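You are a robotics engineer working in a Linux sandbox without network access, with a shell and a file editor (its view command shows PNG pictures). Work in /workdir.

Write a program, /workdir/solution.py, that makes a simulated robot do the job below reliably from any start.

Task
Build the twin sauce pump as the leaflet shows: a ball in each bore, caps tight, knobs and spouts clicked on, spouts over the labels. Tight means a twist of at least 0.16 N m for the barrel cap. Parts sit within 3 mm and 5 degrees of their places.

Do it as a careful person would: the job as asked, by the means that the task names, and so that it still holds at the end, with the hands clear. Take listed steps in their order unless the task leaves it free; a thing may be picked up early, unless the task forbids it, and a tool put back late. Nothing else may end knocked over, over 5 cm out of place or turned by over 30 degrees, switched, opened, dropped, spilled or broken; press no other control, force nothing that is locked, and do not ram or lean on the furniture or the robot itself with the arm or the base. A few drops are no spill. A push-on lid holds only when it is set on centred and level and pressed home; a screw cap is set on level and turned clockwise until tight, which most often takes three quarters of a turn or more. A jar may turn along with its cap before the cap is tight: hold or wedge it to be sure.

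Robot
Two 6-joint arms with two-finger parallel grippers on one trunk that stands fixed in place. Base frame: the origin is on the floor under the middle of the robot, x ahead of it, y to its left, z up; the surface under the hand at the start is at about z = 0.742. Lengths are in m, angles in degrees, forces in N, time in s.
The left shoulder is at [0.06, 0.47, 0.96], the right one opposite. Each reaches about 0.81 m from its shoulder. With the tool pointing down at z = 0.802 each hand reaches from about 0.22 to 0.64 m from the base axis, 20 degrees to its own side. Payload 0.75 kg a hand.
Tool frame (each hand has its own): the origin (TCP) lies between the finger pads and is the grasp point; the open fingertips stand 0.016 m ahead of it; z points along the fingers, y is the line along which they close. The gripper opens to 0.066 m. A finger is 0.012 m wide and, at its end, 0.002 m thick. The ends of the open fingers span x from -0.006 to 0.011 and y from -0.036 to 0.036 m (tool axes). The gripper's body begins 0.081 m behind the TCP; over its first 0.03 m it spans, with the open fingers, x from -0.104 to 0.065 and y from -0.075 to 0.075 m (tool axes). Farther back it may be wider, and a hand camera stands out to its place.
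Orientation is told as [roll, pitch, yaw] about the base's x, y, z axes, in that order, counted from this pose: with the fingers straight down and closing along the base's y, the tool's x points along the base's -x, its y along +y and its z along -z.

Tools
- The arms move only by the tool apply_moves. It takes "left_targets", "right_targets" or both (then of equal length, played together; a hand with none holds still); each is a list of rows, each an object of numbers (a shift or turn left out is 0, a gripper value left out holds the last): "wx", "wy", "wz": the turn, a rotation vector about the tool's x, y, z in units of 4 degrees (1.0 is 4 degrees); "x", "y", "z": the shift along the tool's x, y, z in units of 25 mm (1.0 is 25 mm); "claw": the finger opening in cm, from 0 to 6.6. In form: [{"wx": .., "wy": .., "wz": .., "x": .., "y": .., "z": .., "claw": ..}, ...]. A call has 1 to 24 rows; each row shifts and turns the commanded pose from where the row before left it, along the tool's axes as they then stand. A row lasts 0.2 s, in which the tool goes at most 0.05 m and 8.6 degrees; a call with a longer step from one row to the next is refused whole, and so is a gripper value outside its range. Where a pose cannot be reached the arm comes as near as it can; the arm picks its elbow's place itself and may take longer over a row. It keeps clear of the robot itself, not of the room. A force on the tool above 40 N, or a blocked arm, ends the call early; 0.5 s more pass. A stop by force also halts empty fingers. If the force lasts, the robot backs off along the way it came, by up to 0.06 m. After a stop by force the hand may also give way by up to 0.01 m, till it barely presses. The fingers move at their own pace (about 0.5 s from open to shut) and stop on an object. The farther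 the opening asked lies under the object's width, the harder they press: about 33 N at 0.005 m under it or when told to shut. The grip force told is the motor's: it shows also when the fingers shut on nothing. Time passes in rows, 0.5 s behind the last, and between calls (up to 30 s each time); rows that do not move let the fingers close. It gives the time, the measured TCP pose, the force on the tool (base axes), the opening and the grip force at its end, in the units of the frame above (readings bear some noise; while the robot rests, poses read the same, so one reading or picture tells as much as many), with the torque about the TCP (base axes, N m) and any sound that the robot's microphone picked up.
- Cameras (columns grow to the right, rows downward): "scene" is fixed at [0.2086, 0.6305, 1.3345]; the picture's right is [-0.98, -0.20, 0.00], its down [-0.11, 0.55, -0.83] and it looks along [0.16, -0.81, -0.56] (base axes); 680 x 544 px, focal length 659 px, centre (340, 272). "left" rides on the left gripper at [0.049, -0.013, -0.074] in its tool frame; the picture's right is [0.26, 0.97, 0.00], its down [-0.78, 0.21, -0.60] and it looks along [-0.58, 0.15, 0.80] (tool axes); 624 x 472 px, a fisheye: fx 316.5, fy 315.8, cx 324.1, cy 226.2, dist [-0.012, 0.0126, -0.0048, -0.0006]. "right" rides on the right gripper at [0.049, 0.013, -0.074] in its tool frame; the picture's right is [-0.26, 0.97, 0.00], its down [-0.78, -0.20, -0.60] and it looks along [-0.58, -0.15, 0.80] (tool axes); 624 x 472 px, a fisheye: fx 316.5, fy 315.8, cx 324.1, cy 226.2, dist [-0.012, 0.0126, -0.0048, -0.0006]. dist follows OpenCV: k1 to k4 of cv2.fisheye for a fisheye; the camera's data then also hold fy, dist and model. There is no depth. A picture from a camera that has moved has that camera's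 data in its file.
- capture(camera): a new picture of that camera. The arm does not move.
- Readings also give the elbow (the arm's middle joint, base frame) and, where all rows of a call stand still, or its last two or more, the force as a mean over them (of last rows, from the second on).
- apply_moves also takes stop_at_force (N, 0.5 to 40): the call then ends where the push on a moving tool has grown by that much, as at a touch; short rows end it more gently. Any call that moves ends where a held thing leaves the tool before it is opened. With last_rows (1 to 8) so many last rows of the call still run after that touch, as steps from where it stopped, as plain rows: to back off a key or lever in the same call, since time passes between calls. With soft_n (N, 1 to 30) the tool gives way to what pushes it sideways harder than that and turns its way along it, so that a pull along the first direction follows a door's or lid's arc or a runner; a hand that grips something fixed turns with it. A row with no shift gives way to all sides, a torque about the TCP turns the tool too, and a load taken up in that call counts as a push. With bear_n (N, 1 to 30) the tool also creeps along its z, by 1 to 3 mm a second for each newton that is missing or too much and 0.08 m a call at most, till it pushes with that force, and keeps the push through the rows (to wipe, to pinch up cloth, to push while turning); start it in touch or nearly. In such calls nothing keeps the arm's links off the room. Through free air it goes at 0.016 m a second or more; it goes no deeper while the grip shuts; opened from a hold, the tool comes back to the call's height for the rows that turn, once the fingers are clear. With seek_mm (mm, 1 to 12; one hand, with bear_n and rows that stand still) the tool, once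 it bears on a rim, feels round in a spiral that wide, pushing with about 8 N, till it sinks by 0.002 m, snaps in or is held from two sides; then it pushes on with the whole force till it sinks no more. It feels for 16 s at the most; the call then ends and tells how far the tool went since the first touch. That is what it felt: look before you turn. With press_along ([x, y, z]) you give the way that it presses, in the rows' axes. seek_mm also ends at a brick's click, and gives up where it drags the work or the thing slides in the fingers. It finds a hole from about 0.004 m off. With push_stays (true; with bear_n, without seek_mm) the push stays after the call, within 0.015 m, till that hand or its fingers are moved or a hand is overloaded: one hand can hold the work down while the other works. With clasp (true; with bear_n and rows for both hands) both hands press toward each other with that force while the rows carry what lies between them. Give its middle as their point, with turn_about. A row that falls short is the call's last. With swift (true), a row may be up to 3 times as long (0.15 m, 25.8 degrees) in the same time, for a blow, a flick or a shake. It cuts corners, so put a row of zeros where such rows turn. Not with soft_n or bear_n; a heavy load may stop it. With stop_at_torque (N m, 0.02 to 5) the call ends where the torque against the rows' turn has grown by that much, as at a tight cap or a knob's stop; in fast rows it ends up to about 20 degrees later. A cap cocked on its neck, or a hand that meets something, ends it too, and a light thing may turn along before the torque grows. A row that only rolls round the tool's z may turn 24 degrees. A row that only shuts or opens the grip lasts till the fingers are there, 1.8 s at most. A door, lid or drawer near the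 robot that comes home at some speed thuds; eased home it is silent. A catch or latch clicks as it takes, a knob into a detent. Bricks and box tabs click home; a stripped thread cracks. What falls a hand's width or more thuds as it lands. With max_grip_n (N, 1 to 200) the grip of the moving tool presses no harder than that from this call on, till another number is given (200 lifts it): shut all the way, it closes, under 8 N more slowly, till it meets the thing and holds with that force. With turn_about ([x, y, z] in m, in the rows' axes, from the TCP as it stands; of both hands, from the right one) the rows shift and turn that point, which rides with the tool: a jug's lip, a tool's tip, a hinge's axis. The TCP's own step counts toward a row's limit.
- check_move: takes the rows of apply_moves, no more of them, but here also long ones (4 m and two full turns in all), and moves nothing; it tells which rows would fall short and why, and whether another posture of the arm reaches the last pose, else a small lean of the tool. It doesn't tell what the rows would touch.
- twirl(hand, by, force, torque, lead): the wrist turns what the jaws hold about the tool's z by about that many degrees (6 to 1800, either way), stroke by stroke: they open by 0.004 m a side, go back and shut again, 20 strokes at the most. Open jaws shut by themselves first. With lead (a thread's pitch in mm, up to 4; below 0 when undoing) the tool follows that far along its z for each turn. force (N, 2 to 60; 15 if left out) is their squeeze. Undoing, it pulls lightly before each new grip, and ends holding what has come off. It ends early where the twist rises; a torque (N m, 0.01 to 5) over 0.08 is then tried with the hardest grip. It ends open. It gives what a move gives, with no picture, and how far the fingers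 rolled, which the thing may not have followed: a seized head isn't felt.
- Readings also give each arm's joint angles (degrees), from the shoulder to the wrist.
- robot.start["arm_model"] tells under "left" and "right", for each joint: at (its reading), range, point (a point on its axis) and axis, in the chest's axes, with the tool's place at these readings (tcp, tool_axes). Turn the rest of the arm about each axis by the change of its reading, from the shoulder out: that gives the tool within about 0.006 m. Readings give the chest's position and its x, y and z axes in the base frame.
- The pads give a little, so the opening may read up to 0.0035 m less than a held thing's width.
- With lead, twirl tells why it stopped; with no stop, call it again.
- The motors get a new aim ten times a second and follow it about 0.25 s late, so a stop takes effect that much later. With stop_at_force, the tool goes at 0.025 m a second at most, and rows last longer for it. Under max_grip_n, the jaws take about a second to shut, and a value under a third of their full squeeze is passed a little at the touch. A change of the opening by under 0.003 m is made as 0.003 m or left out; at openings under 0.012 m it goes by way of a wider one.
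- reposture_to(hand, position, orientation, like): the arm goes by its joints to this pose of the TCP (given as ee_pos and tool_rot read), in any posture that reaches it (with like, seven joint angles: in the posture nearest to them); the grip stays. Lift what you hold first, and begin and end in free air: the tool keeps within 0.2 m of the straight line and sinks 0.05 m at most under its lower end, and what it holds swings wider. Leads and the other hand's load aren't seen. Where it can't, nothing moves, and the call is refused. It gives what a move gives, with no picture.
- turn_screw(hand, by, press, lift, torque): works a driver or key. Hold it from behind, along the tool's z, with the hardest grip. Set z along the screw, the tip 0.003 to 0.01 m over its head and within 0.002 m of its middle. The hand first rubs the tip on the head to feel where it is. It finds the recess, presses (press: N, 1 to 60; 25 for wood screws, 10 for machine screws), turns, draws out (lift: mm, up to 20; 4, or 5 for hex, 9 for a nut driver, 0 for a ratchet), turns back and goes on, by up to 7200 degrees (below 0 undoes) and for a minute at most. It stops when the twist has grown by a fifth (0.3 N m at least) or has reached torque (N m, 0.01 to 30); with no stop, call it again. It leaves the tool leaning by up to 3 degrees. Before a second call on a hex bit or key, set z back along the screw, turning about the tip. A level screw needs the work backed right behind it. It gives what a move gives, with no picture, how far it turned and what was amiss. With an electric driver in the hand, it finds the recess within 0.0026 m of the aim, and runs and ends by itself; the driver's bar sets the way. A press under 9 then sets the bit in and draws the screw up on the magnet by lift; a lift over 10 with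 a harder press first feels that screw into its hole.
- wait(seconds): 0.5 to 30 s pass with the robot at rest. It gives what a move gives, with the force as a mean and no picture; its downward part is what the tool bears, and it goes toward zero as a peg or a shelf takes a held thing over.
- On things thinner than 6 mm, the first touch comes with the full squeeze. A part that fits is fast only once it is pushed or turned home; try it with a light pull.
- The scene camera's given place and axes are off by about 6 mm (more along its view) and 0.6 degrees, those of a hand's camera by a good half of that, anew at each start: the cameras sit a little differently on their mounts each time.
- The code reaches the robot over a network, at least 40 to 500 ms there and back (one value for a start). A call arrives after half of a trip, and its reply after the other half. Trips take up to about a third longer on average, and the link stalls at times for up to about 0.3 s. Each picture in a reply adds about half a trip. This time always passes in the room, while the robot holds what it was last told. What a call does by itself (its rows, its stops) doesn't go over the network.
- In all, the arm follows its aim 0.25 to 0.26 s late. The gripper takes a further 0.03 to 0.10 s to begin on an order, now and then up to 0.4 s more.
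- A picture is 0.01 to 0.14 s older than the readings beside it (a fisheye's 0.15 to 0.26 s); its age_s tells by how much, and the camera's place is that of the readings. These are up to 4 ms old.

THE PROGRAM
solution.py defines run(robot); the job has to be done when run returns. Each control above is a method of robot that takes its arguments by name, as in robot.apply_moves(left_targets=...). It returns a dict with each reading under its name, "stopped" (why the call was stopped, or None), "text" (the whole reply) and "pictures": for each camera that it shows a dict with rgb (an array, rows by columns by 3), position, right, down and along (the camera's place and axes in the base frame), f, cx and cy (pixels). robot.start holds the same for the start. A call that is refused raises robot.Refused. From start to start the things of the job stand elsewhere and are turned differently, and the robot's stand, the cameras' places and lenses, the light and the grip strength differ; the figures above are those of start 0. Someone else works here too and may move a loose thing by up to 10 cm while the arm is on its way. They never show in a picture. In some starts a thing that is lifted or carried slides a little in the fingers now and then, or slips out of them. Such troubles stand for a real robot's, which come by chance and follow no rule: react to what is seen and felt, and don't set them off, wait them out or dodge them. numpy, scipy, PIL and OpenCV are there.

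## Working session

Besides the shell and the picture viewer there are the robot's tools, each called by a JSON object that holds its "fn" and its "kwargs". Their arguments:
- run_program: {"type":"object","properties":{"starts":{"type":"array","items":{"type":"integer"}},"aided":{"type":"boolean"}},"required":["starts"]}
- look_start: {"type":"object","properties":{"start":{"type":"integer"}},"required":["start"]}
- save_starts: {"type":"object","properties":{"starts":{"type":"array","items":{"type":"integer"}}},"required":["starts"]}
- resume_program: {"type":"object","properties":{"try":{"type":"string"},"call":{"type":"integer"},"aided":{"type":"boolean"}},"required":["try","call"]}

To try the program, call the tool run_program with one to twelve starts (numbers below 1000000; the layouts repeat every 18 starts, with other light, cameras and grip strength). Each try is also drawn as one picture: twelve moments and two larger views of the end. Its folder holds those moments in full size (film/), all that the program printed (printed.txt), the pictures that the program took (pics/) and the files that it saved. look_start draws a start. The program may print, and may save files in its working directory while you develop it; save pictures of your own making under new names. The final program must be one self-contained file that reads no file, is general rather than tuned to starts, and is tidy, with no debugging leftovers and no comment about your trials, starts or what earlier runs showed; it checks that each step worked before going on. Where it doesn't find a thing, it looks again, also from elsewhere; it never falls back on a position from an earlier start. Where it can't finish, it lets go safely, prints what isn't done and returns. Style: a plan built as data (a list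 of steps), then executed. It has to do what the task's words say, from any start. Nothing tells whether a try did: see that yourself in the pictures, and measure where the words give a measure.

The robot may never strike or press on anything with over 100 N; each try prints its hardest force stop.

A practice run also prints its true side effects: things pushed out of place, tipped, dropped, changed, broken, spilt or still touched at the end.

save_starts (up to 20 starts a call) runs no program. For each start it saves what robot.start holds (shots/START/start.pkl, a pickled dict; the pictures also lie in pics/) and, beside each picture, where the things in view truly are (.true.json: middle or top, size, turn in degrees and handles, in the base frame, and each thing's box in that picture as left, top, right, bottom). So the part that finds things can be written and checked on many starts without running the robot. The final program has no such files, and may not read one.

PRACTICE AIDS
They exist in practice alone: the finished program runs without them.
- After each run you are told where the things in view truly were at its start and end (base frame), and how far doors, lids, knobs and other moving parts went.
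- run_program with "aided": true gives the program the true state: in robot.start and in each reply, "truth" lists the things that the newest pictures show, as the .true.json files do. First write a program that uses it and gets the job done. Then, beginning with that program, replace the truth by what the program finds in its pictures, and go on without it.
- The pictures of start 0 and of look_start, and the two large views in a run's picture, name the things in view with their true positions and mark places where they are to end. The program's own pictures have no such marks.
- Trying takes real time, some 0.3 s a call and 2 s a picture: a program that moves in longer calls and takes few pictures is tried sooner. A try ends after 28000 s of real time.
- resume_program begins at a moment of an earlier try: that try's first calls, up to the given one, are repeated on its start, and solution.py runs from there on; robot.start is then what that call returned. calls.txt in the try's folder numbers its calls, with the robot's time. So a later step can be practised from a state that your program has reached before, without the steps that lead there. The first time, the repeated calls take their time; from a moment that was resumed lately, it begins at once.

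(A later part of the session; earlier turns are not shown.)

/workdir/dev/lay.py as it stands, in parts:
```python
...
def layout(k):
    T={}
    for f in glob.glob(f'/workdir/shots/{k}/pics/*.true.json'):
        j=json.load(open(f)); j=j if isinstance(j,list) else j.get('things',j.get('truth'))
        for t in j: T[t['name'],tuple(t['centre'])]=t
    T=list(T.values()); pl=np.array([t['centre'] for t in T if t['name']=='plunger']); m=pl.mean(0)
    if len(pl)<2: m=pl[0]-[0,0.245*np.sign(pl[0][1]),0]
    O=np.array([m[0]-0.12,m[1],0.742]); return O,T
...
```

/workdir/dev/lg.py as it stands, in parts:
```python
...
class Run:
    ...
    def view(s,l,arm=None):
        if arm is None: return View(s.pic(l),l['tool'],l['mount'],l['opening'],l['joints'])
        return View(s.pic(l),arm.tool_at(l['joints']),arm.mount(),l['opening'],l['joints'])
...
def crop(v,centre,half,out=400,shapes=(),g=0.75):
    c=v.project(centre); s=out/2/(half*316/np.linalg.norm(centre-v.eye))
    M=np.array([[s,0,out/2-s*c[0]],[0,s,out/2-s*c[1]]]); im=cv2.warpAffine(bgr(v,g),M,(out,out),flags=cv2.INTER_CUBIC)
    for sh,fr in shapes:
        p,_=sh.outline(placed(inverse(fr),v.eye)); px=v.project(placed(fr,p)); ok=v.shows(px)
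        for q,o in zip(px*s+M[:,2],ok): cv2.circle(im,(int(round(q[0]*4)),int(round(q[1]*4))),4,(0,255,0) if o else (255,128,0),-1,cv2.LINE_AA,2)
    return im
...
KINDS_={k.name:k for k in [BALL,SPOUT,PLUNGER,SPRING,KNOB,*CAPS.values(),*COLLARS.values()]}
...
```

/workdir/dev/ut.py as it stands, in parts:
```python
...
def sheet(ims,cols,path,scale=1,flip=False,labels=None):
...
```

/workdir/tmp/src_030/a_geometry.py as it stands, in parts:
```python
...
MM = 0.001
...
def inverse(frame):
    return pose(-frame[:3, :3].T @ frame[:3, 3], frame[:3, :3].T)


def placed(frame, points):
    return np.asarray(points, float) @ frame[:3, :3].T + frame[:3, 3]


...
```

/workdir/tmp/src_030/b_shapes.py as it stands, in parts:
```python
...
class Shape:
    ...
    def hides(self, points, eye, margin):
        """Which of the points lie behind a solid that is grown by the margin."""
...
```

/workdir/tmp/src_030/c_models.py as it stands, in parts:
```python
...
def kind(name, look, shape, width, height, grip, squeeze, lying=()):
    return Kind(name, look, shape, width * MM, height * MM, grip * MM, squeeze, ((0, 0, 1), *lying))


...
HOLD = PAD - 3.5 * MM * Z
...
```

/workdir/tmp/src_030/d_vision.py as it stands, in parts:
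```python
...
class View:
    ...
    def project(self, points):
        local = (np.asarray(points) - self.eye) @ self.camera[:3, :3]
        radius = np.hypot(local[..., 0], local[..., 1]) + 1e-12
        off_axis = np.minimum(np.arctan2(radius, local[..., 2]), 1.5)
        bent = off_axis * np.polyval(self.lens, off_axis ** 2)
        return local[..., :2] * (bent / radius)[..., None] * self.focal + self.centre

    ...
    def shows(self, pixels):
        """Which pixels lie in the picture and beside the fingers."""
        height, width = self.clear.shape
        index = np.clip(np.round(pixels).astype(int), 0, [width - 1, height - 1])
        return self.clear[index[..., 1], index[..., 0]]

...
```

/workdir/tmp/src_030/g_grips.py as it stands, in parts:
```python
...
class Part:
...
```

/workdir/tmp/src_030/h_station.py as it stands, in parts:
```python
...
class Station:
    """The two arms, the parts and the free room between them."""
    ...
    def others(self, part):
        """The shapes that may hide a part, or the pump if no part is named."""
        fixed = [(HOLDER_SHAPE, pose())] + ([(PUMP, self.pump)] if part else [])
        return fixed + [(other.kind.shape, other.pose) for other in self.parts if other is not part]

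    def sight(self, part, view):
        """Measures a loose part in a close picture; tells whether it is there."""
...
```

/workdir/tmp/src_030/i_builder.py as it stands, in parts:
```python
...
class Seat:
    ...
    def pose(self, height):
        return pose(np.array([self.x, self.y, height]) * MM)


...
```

```bash
cd /workdir && cat src/j_plan.py dev/hook.py dev/x1.py dev/ed.py dev/lg.py dev/t57.py; ls runs | tail -30
```

```text
# ---------------------------------------------------------------------------------------------
# The plan, in the leaflet's order
# ---------------------------------------------------------------------------------------------

SIDES = {"red": SIDE_Y, "yellow": -SIDE_Y}      # ketchup and mustard
ROD_TOP = 152.0
BALL_SEATS = [Seat(BALL, x, y, (rim + 2,), rim + 2, 12) for y in SIDES.values()
              for x, rim in ((BARREL_X, BARREL_TOP), (OUTLET_X, OUTLET_TOP))]
SPOUT_SEATS = [Seat(SPOUT, OUTLET_X, y, (OUTLET_TOP,), 40, 38) for y in SIDES.values()]
PLUNGER_SEATS = [Seat(PLUNGER, BARREL_X, y, (BARREL_TOP,), 30, 30) for y in SIDES.values()]
CAP_SEATS = [Seat(CAPS[colour], BARREL_X, y, (ROD_TOP, BARREL_TOP + 2), 80, 74) for colour, y in SIDES.items()]
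SPRING_SEATS = [Seat(SPRING, BARREL_X, y, (ROD_TOP,), 91, 91) for y in SIDES.values()]
COLLAR_SEATS = [Seat(COLLARS[colour], BARREL_X, y, (ROD_TOP,), 127, 127) for colour, y in SIDES.items()]
KNOB_SEATS = [Seat(KNOB, BARREL_X, y, (ROD_TOP,), 144, 143) for y in SIDES.values()]
TALL_SEATS = PLUNGER_SEATS + CAP_SEATS + SPRING_SEATS + COLLAR_SEATS + KNOB_SEATS
SEATS = BALL_SEATS + SPOUT_SEATS + TALL_SEATS


def steps_for(verb, action, seats):
    return [(f"{verb} the {seat.kind.name} at x = {seat.x:.0f}, y = {seat.y:.0f} mm", action, seat) for seat in seats]


PLAN = [
    ("find the pump and the parts", Builder.get_ready, SEATS),
    *steps_for("put in", Builder.set_on, BALL_SEATS),
    *steps_for("click on", Builder.click_on, SPOUT_SEATS),
    ("bring forward the parts behind the pump", Builder.make_room, TALL_SEATS),
    *steps_for("put in", Builder.set_on, PLUNGER_SEATS),
    *steps_for("screw on", Builder.screw_on, CAP_SEATS),
    *steps_for("put on", Builder.set_on, SPRING_SEATS + COLLAR_SEATS),
    *steps_for("click on", Builder.click_on, KNOB_SEATS),
    ("take the hands away", Builder.finish, SEATS),
]
ATTEMPTS = 4


def carry_through(robot, builder, step):
    """Does a step, anew after trouble; tells whether it worked."""
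    text, action, subject = step
    for _ in range(ATTEMPTS):
        try:
            action(builder, subject)
            return True
        except (Trouble, robot.Refused) as trouble:
            print(f"Trouble with '{text}': {trouble}")
        try:
            builder.recover()
        except (Trouble, robot.Refused) as trouble:
            print(f"Trouble in backing off: {trouble}")
    return False


def run(robot):
    builder = Builder(robot)
    for number, step in enumerate(PLAN):
        if not carry_through(robot, builder, step):
            carry_through(robot, builder, PLAN[-1])
            print("Not done:", "; ".join(text for text, _, _ in PLAN[number:-1]))
            return
    print("The pump is built.")

# ======================= dev only =======================
import pickle, time, base64, zlib, copy, functools, traceback
np.set_printoptions(precision=1, suppress=True, linewidth=200)
LOG=dict(calls=[],looks=[],notes=[],snaps=[],fits=[],first=0)
SNAP=None; STOP=None; STACK=[]; STEP=[0]; B=[None]
def ncall(): return LOG['first']+len(LOG['calls'])
class Rec:
    def __init__(s,r):
        s.r=r; s.start=r.start; s.Refused=r.Refused; s.shots=0
        if SNAP:
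            s.snap=pickle.loads(zlib.decompress(base64.b64decode(SNAP))); s.start=s.snap['start']; LOG['first']=s.snap['call']
        LOG['start']={**s.start,'pictures':{h:{k:v for k,v in p.items() if k!='rgb'} for h,p in s.start['pictures'].items()}}
    def __getattr__(s,n):
        f=getattr(s.r,n)
        def g(**kw):
            out=f(**kw)
            d={k:v for k,v in out.items() if k not in('pictures','text') and (k!='truth' or n=='capture')}; d['stack']=(STEP[0],*STACK)
            if out['stopped'] or out.get('heard') or 'out of reach' in out['text']: d['text']=out['text']
            if out.get('heard') and out['heard']!='snap': print('   HEARD',ncall()+1,out['heard'],STACK)
            if n=='capture':
                s.shots+=1; d['cam']={k:v for k,v in out['pictures'][kw['camera']].items() if k!='rgb'}; d['shot']=s.shots
            LOG['calls'].append((n,kw,d)); return out
        return g
_look=Arm.look
def _logged(self):
    v=_look(self); st=B[0].station
    LOG['looks'].append(dict(tag='cal' if 'calibrate' in STACK else STACK[-2] if STACK[-1]=='measure' else STACK[-1],stack=(STEP[0],*STACK),hand=self.name,call=ncall(),shot=self.robot.shots,joints=self.joints.copy(),tool=v.tool.copy(),mount=self.mount(),opening=self.opening,cam=LOG['calls'][-1][2]['cam'],
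        load=None if self.load is None else self.load.copy(),truth=LOG['calls'][-1][2].get('truth'),pump=st.pump.copy(),parts=[(p.kind.name,p.pose.copy(),p.built) for p in st.parts],held=st.parts.index(B[0].held) if B[0].held in st.parts else None))
    v.shot=self.robot.shots
    return v
Arm.look=_logged
def note(*a,**k): LOG['notes'].append((ncall(),a,k))
def traced(cls,name):
    f=getattr(cls,name)
    @functools.wraps(f)
    def g(*a,**k):
        STACK.append(name)
        try: return f(*a,**k)
        finally: STACK.pop()
    setattr(cls,name,g)
for cls in (Builder,Station):
    for name,f in list(vars(cls).items()):
        if callable(f) and not isinstance(f,(staticmethod,classmethod)) and name[0]!='_' and name not in('room','others','loose','site','column','inspect'): traced(cls,name)
for name in('rise','lower','approach','swivel','bear','jaws'): traced(Arm,name)
PLAN=[(t,getattr(Builder,a.__name__),s) for t,a,s in PLAN]
KINDS_={k.name:k for k in [BALL,SPOUT,PLUNGER,SPRING,KNOB,*CAPS.values(),*COLLARS.values()]}
_fs=fit_shape
def fit_shape(shape,guess,views,*a,**k):
    f=_fs(shape,guess,views,*a,**k)
    LOG['fits'].append(dict(stack=(STEP[0],*STACK),name=next((n.split()[-1] for n,q in KINDS_.items() if q.shape is shape),'pump'),shot=getattr(views[0],'shot',None),guess=guess.copy(),pose=f.pose.copy(),match=f.match,count=f.count))
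    return f
def state(b):
    st=b.station; skip=('robot','reply','first_picture','sightings','fingers')
    def conv(v):
        if isinstance(v,Part): return ('P',st.parts.index(v)) if v in st.parts else None
        if isinstance(v,Seat): return ('S',SEATS.index(v))
        if isinstance(v,Arm): return ('A',st.arms.index(v))
        if isinstance(v,dict): return {conv(k):conv(x) for k,x in v.items()}
        if isinstance(v,set): return {conv(x) for x in v}
        if isinstance(v,list): return [conv(x) for x in v]
        return copy.deepcopy(v)
    return dict(label=STEP[0],call=ncall(),start=LOG['start'],arms=[{k:copy.deepcopy(v) for k,v in vars(a).items() if k not in skip} for a in st.arms],
        parts=[{**copy.deepcopy({k:v for k,v in vars(p).items() if k!='kind'}),'kind':p.kind.name} for p in st.parts],
        station={k:conv(v) for k,v in vars(st).items() if k not in('arms','parts')},builder={k:conv(v) for k,v in vars(b).items() if k not in('arms','station')})
def restore(b,d):
    st=b.station
    for a,s in zip(st.arms,d['arms']): vars(a).update(s); a.sightings=[None]*9
    st.parts=[Part(**{**p,'kind':KINDS_[p['kind']]}) for p in d['parts']]
    def conv(v):
        if isinstance(v,tuple) and len(v)==2 and isinstance(v[0],str) and v[0] in'PSA': return {'P':st.parts,'S':SEATS,'A':st.arms}[v[0]][v[1]]
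        if isinstance(v,dict): return {conv(k):conv(x) for k,x in v.items()}
        if isinstance(v,set): return {conv(x) for x in v}
        if isinstance(v,list): return [conv(x) for x in v]
        return v
    vars(st).update({k:conv(v) for k,v in d['station'].items()}); vars(b).update({k:conv(v) for k,v in d['builder'].items()})
_B=Builder
def Builder(robot):
    b=B[0]=_B(robot)
    if SNAP: restore(b,robot.snap)
    return b
_ct=carry_through
def carry_through(robot,builder,step):
    k=STEP[0]=PLAN.index(step)
    if (SNAP and k<robot.snap['label']) or (STOP and k>=STOP): return True
    if k: LOG['snaps'].append(state(builder))
    ok=_ct(robot,builder,step)
    if k==0: [note('errors',a.name,a.errors.copy()) for a in builder.arms]
    return ok
_rec=_B.recover
def _recover(self,*a):
    print('   at step',STEP[0],'call',ncall(),'shot',self.arms[0].robot.shots,LOG['calls'][-1][2]['stack'][1:]); return _rec(self,*a)
_B.recover=_recover
_run=run
def run(robot):
    robot=Rec(robot); t0=time.time()
    try: _run(robot)
    finally:
        print('calls',ncall(),'pics',robot.shots,'t %.0f'%LOG['calls'][-1][2].get('time_s',0),'cpu %.0f'%time.process_time(),'real %.0f'%(time.time()-t0))
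        pickle.dump(LOG,open('log.pkl','wb'))
_ct1=carry_through
def carry_through(robot,builder,step):
    k=PLAN.index(step)
    if k in(1,2) and not SNAP:
        s=step[2]; STEP[0]=k; STACK.append('empty'); builder.station.peer(placed(builder.station.pump@s.pose(s.home),BALL.shape.middle),0.2,-16*DEG); STACK.pop()
    return _ct1(robot,builder,step)
def edit(p,*pairs):
    p='/workdir/'+p; s=open(p).read()
    for a,b in zip(pairs[::2],pairs[1::2]):
        assert s.count(a)==1,(s.count(a),a)
        s=s.replace(a,b)
    open(p,'w').write(s)
def between(p,a,b,new):
    p='/workdir/'+p; s=open(p).read(); assert s.count(a)==1,(s.count(a),a); i=s.index(a); j=s.index(b,i+1) if b else len(s)
    open(p,'w').write(s[:i]+new+s[j:])
from sol import *
import pickle,glob,ut,time
np.set_printoptions(precision=1,suppress=True,linewidth=220)
class FR: pass
class Run:
    def __init__(s,name):
        s.dir=sorted(glob.glob(f'/workdir/runs/{name}*' if name[-1]!='/' else f'/workdir/runs/{name[:-1]}'))[0]; s.L=pickle.load(open(s.dir+'/log.pkl','rb'))
        s.files=sorted([f for f in glob.glob(s.dir+'/pics/*.png')],key=lambda f:int(f.split('/')[-1].split('_')[0]))
        s.files=s.files[len(s.files)-sum(c[0]=='capture' for c in s.L['calls']):]
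        s.looks=s.L['looks']; s.calls=s.L['calls']; s.notes=s.L['notes']
    def arm(s,h):
        r=FR(); r.start=s.L.get('start0',s.L['start']); a=Arm(r,h)
        for n,x,k in s.notes:
            if x[0]=='errors' and x[1]==h: a.errors=x[2]
        return a
    def pic(s,l): return {**l['cam'],'rgb':cv2.imread(s.files[l['shot']-1])[:,:,::-1].copy()}
    def view(s,l,arm=None):
        if arm is None: return View(s.pic(l),l['tool'],l['mount'],l['opening'],l['joints'])
        return View(s.pic(l),arm.tool_at(l['joints']),arm.mount(),l['opening'],l['joints'])
def bgr(v,g=0.75): return np.ascontiguousarray((255*(v.rgb[:,:,::-1]/255.)**g).astype(np.uint8))
def crop(v,centre,half,out=400,shapes=(),g=0.75):
    c=v.project(centre); s=out/2/(half*316/np.linalg.norm(centre-v.eye))
    M=np.array([[s,0,out/2-s*c[0]],[0,s,out/2-s*c[1]]]); im=cv2.warpAffine(bgr(v,g),M,(out,out),flags=cv2.INTER_CUBIC)
    for sh,fr in shapes:
        p,_=sh.outline(placed(inverse(fr),v.eye)); px=v.project(placed(fr,p)); ok=v.shows(px)
        for q,o in zip(px*s+M[:,2],ok): cv2.circle(im,(int(round(q[0]*4)),int(round(q[1]*4))),4,(0,255,0) if o else (255,128,0),-1,cv2.LINE_AA,2)
    return im
def rows_to(frame,rows):
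    out=[]
    for r in rows:
        frame=frame@nudge(np.array([r.get(k,0)*0.025 for k in 'xyz']+[r.get(k,0)*4*DEG for k in('wx','wy','wz')])); out.append(frame)
    return out
def trace(R,h):
    a=R.arm(h); aim=a.aim; out=[]
    for i,(n,kw,d) in enumerate(R.calls):
        if h+'_targets' in kw:
            fr=rows_to(aim,kw[h+'_targets']); aim=fr[-1]; a.note(d)
            out.append((i,a.solve(aim),a.joints.copy(),d,len(fr)))
            if d['stopped']: aim=a.read
    return out
def arms007(name):
    R=Run(name); E=pickle.load(open('/workdir/dev/E007.pkl','rb')); A={}
    for h in('left','right'): A[h]=R.arm(h); A[h].errors=E[name,h]
    return R,A
def groups(name,tag):
    R,A=arms007(name); G={}
    for l in R.looks:
        if l['tag']==tag: G.setdefault(tuple(l['truth'][1]),(l['truth'][0],[]))[1].append(R.view(l,A[l['hand']]))
    return [(np.array(c),t,vs) for c,(t,vs) in G.items()]
def mosaic(vs,z=0,xr=(-0.3,0.32),yr=(-0.42,0.42),res=0.001,grid=0.05):
    xs=np.arange(xr[1],xr[0],-res); ys=np.arange(yr[1],yr[0],-res); P=np.stack(np.meshgrid(xs,ys,[z],indexing='ij'),-1)[:,:,0]
    best=np.zeros(P.shape[:2]); im=np.zeros(P.shape,np.uint8)
    for v in vs:
        px=v.project(P); d=np.linalg.norm(P-v.eye,axis=2); q=v.shows(px)*(v.eye[2]/d)**3/d
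        c=cv2.remap(bgr(v),px[...,0].astype(np.float32),px[...,1].astype(np.float32),cv2.INTER_CUBIC); im[q>best]=c[q>best]; best=np.maximum(best,q)
    for x in np.arange(np.ceil(xr[0]/grid)*grid,xr[1],grid):
        for y in np.arange(np.ceil(yr[0]/grid)*grid,yr[1],grid): cv2.drawMarker(im,(int(round((yr[1]-y)/res)),int(round((xr[1]-x)/res))),(0,255,0),0,5)
        cv2.putText(im,'%d'%round(x*1000),(0,int((xr[1]-x)/res)),0,0.4,(0,255,0),1)
    for y in np.arange(np.ceil(yr[0]/grid)*grid,yr[1],grid): cv2.putText(im,'%d'%round(y*1000),(int((yr[1]-y)/res)-12,im.shape[0]-4),0,0.4,(0,255,0),1)
    return im
KINDS_={k.name:k for k in [BALL,SPOUT,PLUNGER,SPRING,KNOB,*CAPS.values(),*COLLARS.values()]}
def station(R,label):
    d=[s for s in R.L['snaps'] if str(s['label'])==str(label)][-1]; r=FR(); r.start=d['start']; st=Station(r)
    for a,s in zip(st.arms,d['arms']): vars(a).update(s); a.sightings=[None]*9
    st.leaflet=d['leaflet']; st.parts=[Part(**{**p,'kind':KINDS_[p['kind']]}) for p in d['parts']]; return st
import lay
SURVEYS={**{k:'010_start%d'%k for k in(0,3,5)},**{k:'027_start%d'%k for k in(1,2,4,6,7,8,9,12,13,14,15,16)}}
def survey(k):
    name=SURVEYS[k]; R=Run(name+'/'); A={h:R.arm(h) for h in('left','right')}
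    vs=[R.view(l,A[l['hand']]) for l in R.looks if l['tag']=='cal']; O,T=lay.layout(k)
    return R,A,vs,[(t['name'],np.array(t['centre'])-O,t) for t in T]
# take sights against truth
from lg import *
import sys
for n in sys.argv[2:]:
    R=Run(n+'/'); O,_=lay.layout(int(n.split('start')[1])%18)
    for l in R.looks:
        if l['tag']!='take': continue
        v=R.view(l); st=Station.__new__(Station); st.pump=l['pump']; st.parts=[Part(KINDS_[a],p.copy(),q) for a,p,q in l['parts']]
        part=min([p for p in st.parts if not p.built],key=lambda p:np.linalg.norm((p.place-placed(l['tool'],HOLD))[:2]))
        nm=part.kind.name.split()[-1]
        if nm not in sys.argv[1]: continue
        t=min([t for t in l['truth'] if t['name'].split()[-1]==nm],key=lambda t:np.linalg.norm(np.array(t['centre'])-O-part.middle))
        e0=(part.middle-np.array(t['centre'])+O)/MM; ok=st.sight(part,v)
        print(n,l['shot'],nm,ok,'before',e0,'after',(part.middle-np.array(t['centre'])+O)/MM,'tilt %.1f'%(part.tilt/DEG))
022_start0
023_start0
024_start0
025_start0
026_start0
027_start1
027_start12
027_start13
027_start14
027_start15
027_start16
027_start2
027_start4
027_start6
027_start7
027_start8
027_start9
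028_start0
029_start1
029_start3
029_start9
030_start0
030_start10
030_start11
030_start17
030_start2
030_start3
030_start5
030_start6
030_start7
```

```bash
cd /workdir && cat dev/v3.py dev/s2.py dev/s3.py dev/s7.py dev/lay.py; cd dev && python3 t57.py knob 030_start0 030_start2 030_start3 030_start6 030_start10 030_start11
```

```text
# crops of looks with the best fit: python3 v3.py out-size half run:shot[:name] ...
from lg import *
import sys
ims=[];lab=[];size=int(sys.argv[1]); half=float(sys.argv[2])*MM; RR={}
for a in sys.argv[3:]:
    n,s,*o=a.split(':'); R=RR.setdefault(n,None) or Run(n+'/'); RR[n]=R; l=[l for l in R.looks if l['shot']==int(s)][0]; v=R.view(l)
    F=[f for f in R.L['fits'] if f['shot']==l['shot'] and f['name']!='pump']
    if F:
        f=max(F,key=lambda f:f['match']); sh=[q for k,q in KINDS_.items() if k.split()[-1]==f['name']][0].shape
        c=placed(f['pose'],sh.middle if len(o)<2 else float(o[1])*MM*Z); ims.append(crop(v,c,half,size,[(sh,f['pose'])] if not o or o[0]!='0' else []))
    else: ims.append(crop(v,np.array([float(x) for x in o])*MM if o else placed(l['tool'],HOLD),half,size))
    lab.append(a[4:])
ut.sheet(ims,max(1,min(len(ims),1800//size)),'/workdir/tmp/a.png',labels=lab)
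# fits per look, with truth
from lg import *
import sys
R=Run(sys.argv[1]+'/'); k=int(sys.argv[1].split('start')[1])%18; O,_=lay.layout(k); steps=[int(a) for a in sys.argv[2:]]
def yaw(P): return np.arctan2(P[1,0],P[0,0])/DEG
for l in R.looks:
    if l['tag']=='cal' or (steps and l['stack'][0] not in steps): continue
    out=[]
    F=[f for f in R.L['fits'] if f['shot']==l['shot']]
    for nm in dict.fromkeys(f['name'] for f in F):
        fs=[f for f in F if f['name']==nm]; f=max(fs,key=lambda f:f['match']); P=f['pose']
        if nm=='pump': out.append('pump m%.2f n%d %s y%.1f'%(f['match'],f['count'],P[:3,3]/MM,yaw(P))); continue
        sh=[q for n,q in KINDS_.items() if n.split()[-1]==nm][0].shape; mid=placed(P,sh.middle)
        T=[t for t in (l['truth'] or []) if t['name'].split()[-1]==nm]; s=''
        if T:
            t=min(T,key=lambda t:np.linalg.norm(np.array(t['centre'])-O-mid)); s=' err %s'%((mid-np.array(t['centre'])+O)/MM)+' true tilt %s'%t.get('tilt')+(' turn %s'%(t.get('turn',t.get('yaw'))) if nm=='spout' else '')
        d=between(f['guess'],P)
        out.append('%s m%s n%d at %s tilt %.1f%s d(%.1f,%.1f)%s'%(nm,'/'.join('%.2f'%f['match'] for f in fs),f['count'],P[:3,3]/MM,angle(P[:3,2],Z)/DEG,' yaw %.0f'%yaw(P) if nm=='spout' else '',np.linalg.norm(d[:3])/MM,np.linalg.norm(d[3:])/DEG,s))
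    print(l['shot'],'c%d'%l['call'],l['hand'][0],l['stack'][0],l['tag'],' | '.join(out))
# per-call trace: python3 s3.py run a b
from lg import *
import sys
R=Run(sys.argv[1]+'/'); a,b=map(int,sys.argv[2:4]); first=R.L['first']
def arm(h):
    r=FR(); r.start=R.L['start']; A=Arm(r,h); A.errors=R.L['snaps'][-1]['arms'][h=='right']['errors']
    if first: A.aim=R.L['snaps'][0]['arms'][h=='right']['aim']
    return A
A={h:arm(h) for h in('left','right')}; load={}
for i,(n,kw,d) in enumerate(R.calls):
    c=first+i+1
    for l in R.looks:
        if l['call']==c: load[l['hand']]=l['load']
    for h in A:
        if h+'_targets' in kw:
            q=A[h]; q.aim=rows_to(q.aim,kw[h+'_targets'])[-1]; q.note(d); J=q.solve(q.aim); T=q.tool; C=q.tool_at(J)
            if d['stopped']: q.aim=q.read
            if a<=c<=b: print(c,h[0],'.'.join(d['stack'][-2:]),'r%d'%len(kw[h+'_targets']),'hold',placed(T,HOLD)/MM,'cmd-',(placed(C,HOLD)-placed(T,HOLD))/MM,'dq',(J-q.joints)/DEG,'op %.1f'%(q.opening/MM),'F',np.array(d[h+'_ft_force']).round().astype(int),d.get('heard') or '',(d['stopped'] or '')[:60],('q',q.joints/DEG) if len(sys.argv)>4 else '')
# pump tracking and strokes
from lg import *
import sys
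for n in sys.argv[1:]:
    R=Run(n+'/'); k=int(n.split('start')[1])%18; O,T=lay.layout(k); o=[]
    for l in R.looks:
        if l['stack'][0] not in(10,11) or l['tag']not in('tighten','check'): continue
        F=[f for f in R.L['fits'] if f['shot']==l['shot'] and f['name']=='pump']
        t=[t for t in l['truth'] if 'body' in t['name']]; c=[t for t in l['truth'] if 'cap' in t['name'] and t['centre'][2]>0.8 and (t['centre'][1]-O[1])*(21-2*l['stack'][0])>0]
        f=F[-1]; o.append('%d%s n%d m%.2f (%.0f,%.0f,%.0f)'%(l['shot'],l['hand'][0],f['count'],f['match'],*f['pose'][:2,3]/MM,yaw(f['pose'])/DEG)+(' T(%.0f,%.0f,%.0f)'%(*(np.array(t[0]['centre'])-O)[:2]/MM,t[0]['yaw']+90) if t else '')+(' z%.0f a%.0f'%((c[0]['centre'][2]-.742)/MM,c[0]['yaw']) if c else ''))
    print(n,' | '.join(o[:16]))
import json,glob,numpy as np,pickle
def layout(k):
    T={}
    for f in glob.glob(f'/workdir/shots/{k}/pics/*.true.json'):
        j=json.load(open(f)); j=j if isinstance(j,list) else j.get('things',j.get('truth'))
        for t in j: T[t['name'],tuple(t['centre'])]=t
    T=list(T.values()); pl=np.array([t['centre'] for t in T if t['name']=='plunger']); m=pl.mean(0)
    if len(pl)<2: m=pl[0]-[0,0.245*np.sign(pl[0][1]),0]
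    O=np.array([m[0]-0.12,m[1],0.742]); return O,T
if __name__=='__main__':
    for k in range(18):
        O,T=layout(k); P=np.array([t['centre'] for t in T])-O
        d=np.linalg.norm(P[:,None,:2]-P[None,:,:2],axis=2)+np.eye(len(P)); r=np.array([max(t['size'][:2])/2 if t['name']!='spout' else 0.025 for t in T]); g=d-r-r[:,None]
        print(k,len(T),O[:2].round(2),'gap %d'%(g.min()*1000),' '.join('%s(%d,%d%s)'%(t['name'].split()[-1],p[0]*1000,p[1]*1000,' t%d'%t['tilt'] if t['tilt'] not in(0,129) else '') for t,p in zip(T,P) if t['name']!='plunger' and (p[0]>0.15 or p[0]<-0.175 or abs(p[1])>0.28 or t['tilt'] not in (0,129))))
030_start0 113 knob True before [0.  0.  0.5] after [-0.2 -0.1  0.9] tilt 0.0
030_start0 117 knob True before [0.  1.5 0.5] after [-0.3  0.   1. ] tilt 0.0
030_start2 126 knob True before [-0.5 -0.5  0.5] after [-0.4  0.5  0.9] tilt 0.0
030_start2 130 knob True before [ 0.  -0.5  0.5] after [-0.7 -0.4  0.9] tilt 0.0
030_start3 105 knob True before [-0.5  1.5  0.5] after [-0.2 -0.1  0.3] tilt 0.0
030_start3 109 knob False before [-1.5  0.5  0.5] after [-1.5  0.5  0.5] tilt 0.0
030_start3 114 knob False before [-20.5  -1.    0.5] after [-20.5  -1.    0.5] tilt 0.0
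030_start3 129 knob False before [-5.5 -2.5  0.5] after [-5.5 -2.5  0.5] tilt 0.0
030_start3 134 knob False before [-22.   -1.5   0.5] after [-22.   -1.5   0.5] tilt 0.0
030_start3 149 knob False before [-5.5 -2.5  0.5] after [-5.5 -2.5  0.5] tilt 0.0
030_start3 154 knob False before [-22.   -1.5   0.5] after [-22.   -1.5   0.5] tilt 0.0
030_start3 169 knob False before [-5.5 -2.5  0.5] after [-5.5 -2.5  0.5] tilt 0.0
030_start3 174 knob False before [-22.   -2.5   0.5] after [-22.   -2.5   0.5] tilt 0.0
030_start3 189 knob False before [-5.5 -2.5  0.5] after [-5.5 -2.5  0.5] tilt 0.0
030_start3 194 knob False before [-22.5  -2.5   0.5] after [-22.5  -2.5   0.5] tilt 0.0
030_start3 209 knob False before [-5.5 -2.5  0.5] after [-5.5 -2.5  0.5] tilt 0.0
030_start3 214 knob False before [-22.   -2.5   0.5] after [-22.   -2.5   0.5] tilt 0.0
030_start3 229 knob False before [-23.5  -5.5   0.5] after [-23.5  -5.5   0.5] tilt 0.0
030_start3 244 knob False before [-5.5 -2.5  0.5] after [-5.5 -2.5  0.5] tilt 0.0
030_start3 249 knob False before [-22.   -1.    0.5] after [-22.   -1.    0.5] tilt 0.0
030_start3 264 knob False before [-5.5 -2.5  0.5] after [-5.5 -2.5  0.5] tilt 0.0
030_start3 269 knob False before [-22.   -1.5   0.5] after [-22.   -1.5   0.5] tilt 0.0
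030_start3 284 knob False before [-5.5 -2.5  0.5] after [-5.5 -2.5  0.5] tilt 0.0
030_start3 289 knob False before [-22.   -1.5   0.5] after [-22.   -1.5   0.5] tilt 0.0
030_start3 304 knob False before [-5.5 -2.5  0.5] after [-5.5 -2.5  0.5] tilt 0.0
030_start3 309 knob False before [-22.5  -1.5   0.5] after [-22.5  -1.5   0.5] tilt 0.0
030_start3 324 knob False before [-5.5 -2.5  0.5] after [-5.5 -2.5  0.5] tilt 0.0
030_start3 329 knob False before [-22.   -2.5   0.5] after [-22.   -2.5   0.5] tilt 0.0
030_start3 344 knob False before [-5.5 -2.5  0.5] after [-5.5 -2.5  0.5] tilt 0.0
030_start3 349 knob False before [-22.5  -1.5   0.5] after [-22.5  -1.5   0.5] tilt 0.0
030_start3 364 knob False before [-5.5 -2.5  0.5] after [-5.5 -2.5  0.5] tilt 0.0
030_start3 369 knob False before [-22.   -2.5   0.5] after [-22.   -2.5   0.5] tilt 0.0
030_start3 384 knob False before [-5.5 -2.5  0.5] after [-5.5 -2.5  0.5] tilt 0.0
030_start3 389 knob False before [-22.   -1.5   0.5] after [-22.   -1.5   0.5] tilt 0.0
030_start3 404 knob False before [-5.5 -2.5  0.5] after [-5.5 -2.5  0.5] tilt 0.0
030_start3 409 knob False before [-22.   -1.5   0.5] after [-22.   -1.5   0.5] tilt 0.0
030_start3 424 knob False before [-5.5 -2.5  0.5] after [-5.5 -2.5  0.5] tilt 0.0
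030_start3 429 knob False before [-22.   -1.    0.5] after [-22.   -1.    0.5] tilt 0.0
030_start3 444 knob False before [-5.5 -2.5  0.5] after [-5.5 -2.5  0.5] tilt 0.0
030_start3 449 knob False before [-22.   -1.5   0.5] after [-22.   -1.5   0.5] tilt 0.0
030_start3 464 knob False before [-23.5  -5.5   0.5] after [-23.5  -5.5   0.5] tilt 0.0
030_start3 479 knob False before [-5.5 -2.5  0.5] after [-5.5 -2.5  0.5] tilt 0.0
030_start3 484 knob False before [-22.   -1.5   0.5] after [-22.   -1.5   0.5] tilt 0.0
030_start3 499 knob False before [-5.5 -2.5  0.5] after [-5.5 -2.5  0.5] tilt 0.0
030_start3 504 knob False before [-22.   -2.5   0.5] after [-22.   -2.5   0.5] tilt 0.0
030_start6 110 knob False before [14.  97.   0.5] after [14.  97.   0.5] tilt 0.0
030_start6 115 knob False before [ 1.  -1.   0.5] after [ 1.  -1.   0.5] tilt 0.0
030_start6 119 knob True before [0.5 0.  0.5] after [ 0.7 -0.7  0.2] tilt 0.0
030_start6 123 knob True before [0.5 2.  0.5] after [ 0.  -0.6 -0.3] tilt 0.0
030_start10 62 knob True before [-0.5  0.5  0.5] after [0.8 0.2 1. ] tilt 0.0
030_start10 114 knob True before [-0.5 -1.5  0.5] after [-0.1  0.4 -0.3] tilt 0.0
030_start10 118 knob True before [ 0.3 -0.8  0.6] after [-0.3 -0.6  0.3] tilt 0.0
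030_start11 109 knob False before [-2.5 -2.   0.5] after [-2.5 -2.   0.5] tilt 0.0
030_start11 124 knob False before [-4.5 -1.   0.5] after [-4.5 -1.   0.5] tilt 0.0
030_start11 139 knob False before [-21.    6.5   0.5] after [-21.    6.5   0.5] tilt 0.0
030_start11 154 knob False before [-15.    3.5   0.5] after [-15.    3.5   0.5] tilt 0.0
030_start11 169 knob False before [-18.    3.5   0.5] after [-18.    3.5   0.5] tilt 0.0
030_start11 174 knob False before [-20.    3.5   0.5] after [-20.    3.5   0.5] tilt 0.0
030_start11 179 knob False before [-21.5   3.5   0.5] after [-21.5   3.5   0.5] tilt 0.0
030_start11 184 knob False before [-21.5   3.5   0.5] after [-21.5   3.5   0.5] tilt 0.0
030_start11 189 knob False before [-21.5   2.    0.5] after [-21.5   2.    0.5] tilt 0.0
030_start11 204 knob False before [-4.5  0.5  0.5] after [-4.5  0.5  0.5] tilt 0.0
030_start11 219 knob False before [-19.5   6.5   0.5] after [-19.5   6.5   0.5] tilt 0.0
030_start11 234 knob False before [-4.5 -1.   0.5] after [-4.5 -1.   0.5] tilt 0.0
030_start11 249 knob False before [-21.    6.5   0.5] after [-21.    6.5   0.5] tilt 0.0
030_start11 264 knob True before [-3.5  3.   0.5] after [-0.3 -0.2  0. ] tilt 0.0
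030_start11 282 knob False before [-6.5 -3.   0.5] after [-6.5 -3.   0.5] tilt 0.0
030_start11 297 knob False before [-22.5   6.5   0.5] after [-22.5   6.5   0.5] tilt 0.0
030_start11 312 knob False before [-16.5   5.    0.5] after [-16.5   5.    0.5] tilt 0.0
030_start11 317 knob False before [-21.5   3.5   0.5] after [-21.5   3.5   0.5] tilt 0.0
030_start11 322 knob False before [-23.    3.5   0.5] after [-23.    3.5   0.5] tilt 0.0
030_start11 327 knob False before [-24.5   3.5   0.5] after [-24.5   3.5   0.5] tilt 0.0
030_start11 342 knob False before [-18.    5.    0.5] after [-18.    5.    0.5] tilt 0.0
030_start11 347 knob False before [-21.    3.5   0.5] after [-21.    3.5   0.5] tilt 0.0
030_start11 352 knob False before [-22.5   3.5   0.5] after [-22.5   3.5   0.5] tilt 0.0
030_start11 357 knob False before [-23.    3.5   0.5] after [-23.    3.5   0.5] tilt 0.0
030_start11 372 knob False before [-4.5 -1.   0.5] after [-4.5 -1.   0.5] tilt 0.0
030_start11 387 knob False before [-22.5   6.5   0.5] after [-22.5   6.5   0.5] tilt 0.0
030_start11 402 knob False before [-4.5 -1.   0.5] after [-4.5 -1.   0.5] tilt 0.0
030_start11 417 knob False before [-21.    6.5   0.5] after [-21.    6.5   0.5] tilt 0.0
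030_start11 432 knob False before [-15.    3.5   0.5] after [-15.    3.5   0.5] tilt 0.0
030_start11 437 knob False before [-23.    3.5   0.5] after [-23.    3.5   0.5] tilt 0.0
030_start11 452 knob False before [-15.    3.5   0.5] after [-15.    3.5   0.5] tilt 0.0
030_start11 457 knob False before [-23.    3.5   0.5] after [-23.    3.5   0.5] tilt 0.0
030_start11 467 knob False before [-23.    3.5   0.5] after [-23.    3.5   0.5] tilt 0.0
030_start11 472 knob False before [-21.5   3.5   0.5] after [-21.5   3.5   0.5] tilt 0.0
030_start11 487 knob False before [-15.    3.5   0.5] after [-15.    3.5   0.5] tilt 0.0
030_start11 502 knob False before [-16.5   4.    0.5] after [-16.5   4.    0.5] tilt 0.0
030_start11 517 knob False before [-18.    3.5   0.5] after [-18.    3.5   0.5] tilt 0.0
030_start11 522 knob False before [-21.    3.5   0.5] after [-21.    3.5   0.5] tilt 0.0
030_start11 527 knob False before [-21.5   3.5   0.5] after [-21.5   3.5   0.5] tilt 0.0
030_start11 532 knob False before [-22.5   3.5   0.5] after [-22.5   3.5   0.5] tilt 0.0
030_start11 547 knob False before [-16.5   3.5   0.5] after [-16.5   3.5   0.5] tilt 0.0
030_start11 562 knob False before [-18.    3.5   0.5] after [-18.    3.5   0.5] tilt 0.0
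030_start11 567 knob False before [-22.5   3.5   0.5] after [-22.5   3.5   0.5] tilt 0.0
030_start11 572 knob False before [-23.    3.5   0.5] after [-23.    3.5   0.5] tilt 0.0
030_start11 582 knob False before [-24.5   3.5   0.5] after [-24.5   3.5   0.5] tilt 0.0
030_start11 592 knob False before [-23.    3.5   0.5] after [-23.    3.5   0.5] tilt 0.0
030_start11 607 knob False before [-15.    3.5   0.5] after [-15.    3.5   0.5] tilt 0.0
030_start11 612 knob False before [-21.5   3.5   0.5] after [-21.5   3.5   0.5] tilt 0.0
030_start11 617 knob False before [-23.    3.5   0.5] after [-23.    3.5   0.5] tilt 0.0
030_start11 622 knob False before [-23.    3.5   0.5] after [-23.    3.5   0.5] tilt 0.0
030_start11 637 knob True before [-15.    3.5   0.5] after [-0.4  0.1  0.2] tilt 0.0
030_start11 638 knob False before [-0.4  0.1  0.2] after [-0.4  0.1  0.2] tilt 0.0
030_start11 653 knob False before [-21.    6.5   0.5] after [-21.    6.5   0.5] tilt 0.0
030_start11 668 knob False before [-16.5   4.    0.5] after [-16.5   4.    0.5] tilt 0.0
```

```bash
cd /workdir/dev && cat > v4.py <<'EOF'
# crops of looks centred on the true place of the nearest thing of a kind: v4.py size half kind run:shot ...
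from lg import *
import sys
ims=[];lab=[];size=int(sys.argv[1]); half=float(sys.argv[2])*MM; nm=sys.argv[3]; RR={}
for a in sys.argv[4:]:
    n,s=a.split(':'); R=RR.setdefault(n,None) or Run(n+'/'); RR[n]=R; l=[l for l in R.looks if l['shot']==int(s)][0]; v=R.view(l)
    O,_=lay.layout(int(n.split('start')[1])%18)
    T=[np.array(t['centre'])-O for t in l['truth'] if t['name'].split()[-1]==nm]
    c=min(T,key=lambda c:np.linalg.norm((c-placed(l['tool'],HOLD))[:2])) if T else placed(l['tool'],HOLD)
    ims.append(crop(v,c,half,size)); lab.append(a[4:])
ut.sheet(ims,max(1,min(len(ims),1800//size)),'/workdir/tmp/a.png',labels=lab)
EOF
python3 v4.py 300 45 knob 030_start3:105 030_start3:109 030_start3:110 030_start3:111 030_start3:112 030_start3:113 030_start11:109 030_start11:110 030_start11:111 030_start11:112 030_start11:113 030_start11:638 030_start6:110 030_start6:111 030_start6:112 030_start6:115 030_start6:119 030_start6:123
```

```text
(no output)
```

View /workdir/tmp/a.png

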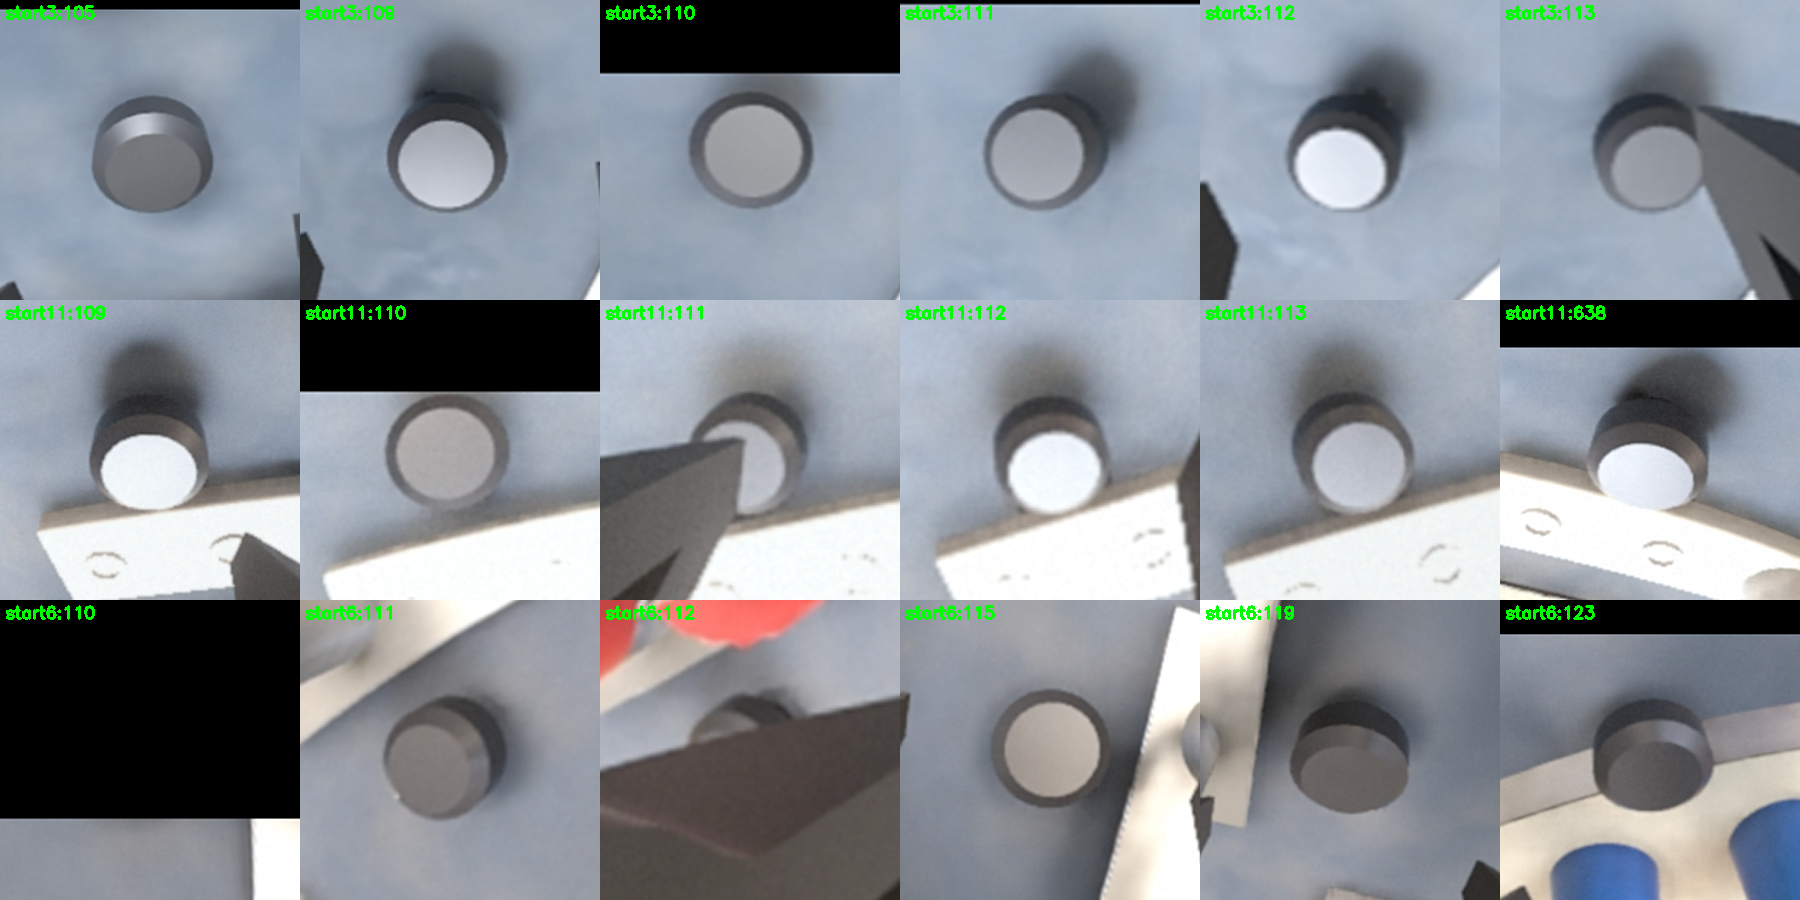

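```bash
cd /workdir/dev && cat > t58.py <<'EOF'
# sight from a perturbed truth, in every close view that shows an upright loose part whole: t58.py kinds runs
from lg import *
import sys,collections
rng=np.random.default_rng(0); S=collections.defaultdict(list); t0=time.time()
for n in sys.argv[2:]:
    R=Run(n+'/'); O,_=lay.layout(int(n.split('start')[1])%18)
    for l in R.looks:
        if not l['truth'] or l['shot']>140 or l['tag']=='cal': continue
        v=None
        for t in l['truth']:
            nm=t['name'].split()[-1]; c=np.array(t['centre'])-O
            if nm not in sys.argv[1] or nm=='spout' or t['tilt']>2: continue
            ks=[k for q,k in KINDS_.items() if q.split()[-1]==nm]; kind=ks[0]
            if abs(c[2]-kind.height/2)>2*MM: continue
            st=Station.__new__(Station); st.pump=l['pump']; st.parts=[Part(KINDS_[a],p.copy(),q) for a,p,q in l['parts']]
            part=min([p for p in st.parts if p.kind in ks],key=lambda p:np.linalg.norm(p.middle-c),default=None)
            if part is None or np.linalg.norm(part.middle-c)>0.03: continue
            eye=(l['tool']@l['mount'])[:3,3]
            if np.linalg.norm(eye-c)>0.23: continue
            v=v or R.view(l); P=pose(c*[1,1,0]); pts=placed(P,kind.shape.skin)
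            if v.shows(v.project(pts)).mean()<0.9 or any(sh.hides(placed(inverse(f),pts),placed(inverse(f),v.eye),0).mean()>0.1 for sh,f in st.others(part)): continue
            if l['held'] is not None: continue
            part.pose=pose(np.r_[rng.normal(size=2)*3*MM,0])@P
            ok=st.sight(part,v); e=(part.middle-c)/MM; S[nm].append((ok,np.hypot(*e[:2])))
            if not ok or np.hypot(*e[:2])>2.5: print(n,l['shot'],l['tag'],nm,ok,e,'d %.0f'%(np.linalg.norm(eye-c)/MM))
for k,s in S.items():
    s=np.array(s); print(k,len(s),'fail',int((s[:,0]==0).sum()),'rms %.2f max %.1f'%(np.sqrt(np.mean(s[s[:,0]>0,1]**2)),s[s[:,0]>0,1].max()))
print('t',time.time()-t0)
EOF
R="030_start0 030_start2 030_start3 030_start5 030_start6 030_start7 030_start10 030_start11 030_start17"; timeout 550 python3 t58.py knob,cap,collar,spring,ball $R
```

```text
030_start2 130 take knob False [-0.4 -2.1  0.5] d 130
030_start3 109 take knob False [-1.4  4.4  0.5] d 140
030_start3 114 take knob False [ 1.1 -1.2  0.5] d 146
030_start3 129 take knob False [-5.8 -3.7  0.5] d 142
030_start5 52 take knob False [-2.4  2.   0.5] d 173
030_start6 31 peer knob False [-2.1 -4.2  0.5] d 229
030_start6 115 take knob False [ 1.4 -0.9  0.5] d 152
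030_start11 32 take ball True [-1.4  2.3  3.3] d 225
030_start11 109 take knob False [-4.5  4.3  0.5] d 135
030_start11 124 take knob False [-0.2 -1.4  0.5] d 138
030_start11 139 take knob False [2.2 3.4 0.5] d 150
030_start17 74 tighten knob False [-1.2 -0.5  0.5] d 216
030_start17 76 tighten knob False [-11.7   1.6   0.5] d 214
030_start17 77 tighten knob False [1.6 5.5 0.5] d 214
030_start17 78 tighten knob False [-1.5  0.5  0.5] d 212
030_start17 79 tighten knob False [-2.1 -3.3  0.5] d 213
ball 43 fail 0 rms 1.01 max 2.7
spring 47 fail 0 rms 1.02 max 2.3
collar 58 fail 0 rms 0.72 max 1.8
cap 42 fail 0 rms 1.11 max 1.9
knob 53 fail 15 rms 0.59 max 1.3
t 25.27867341041565
```

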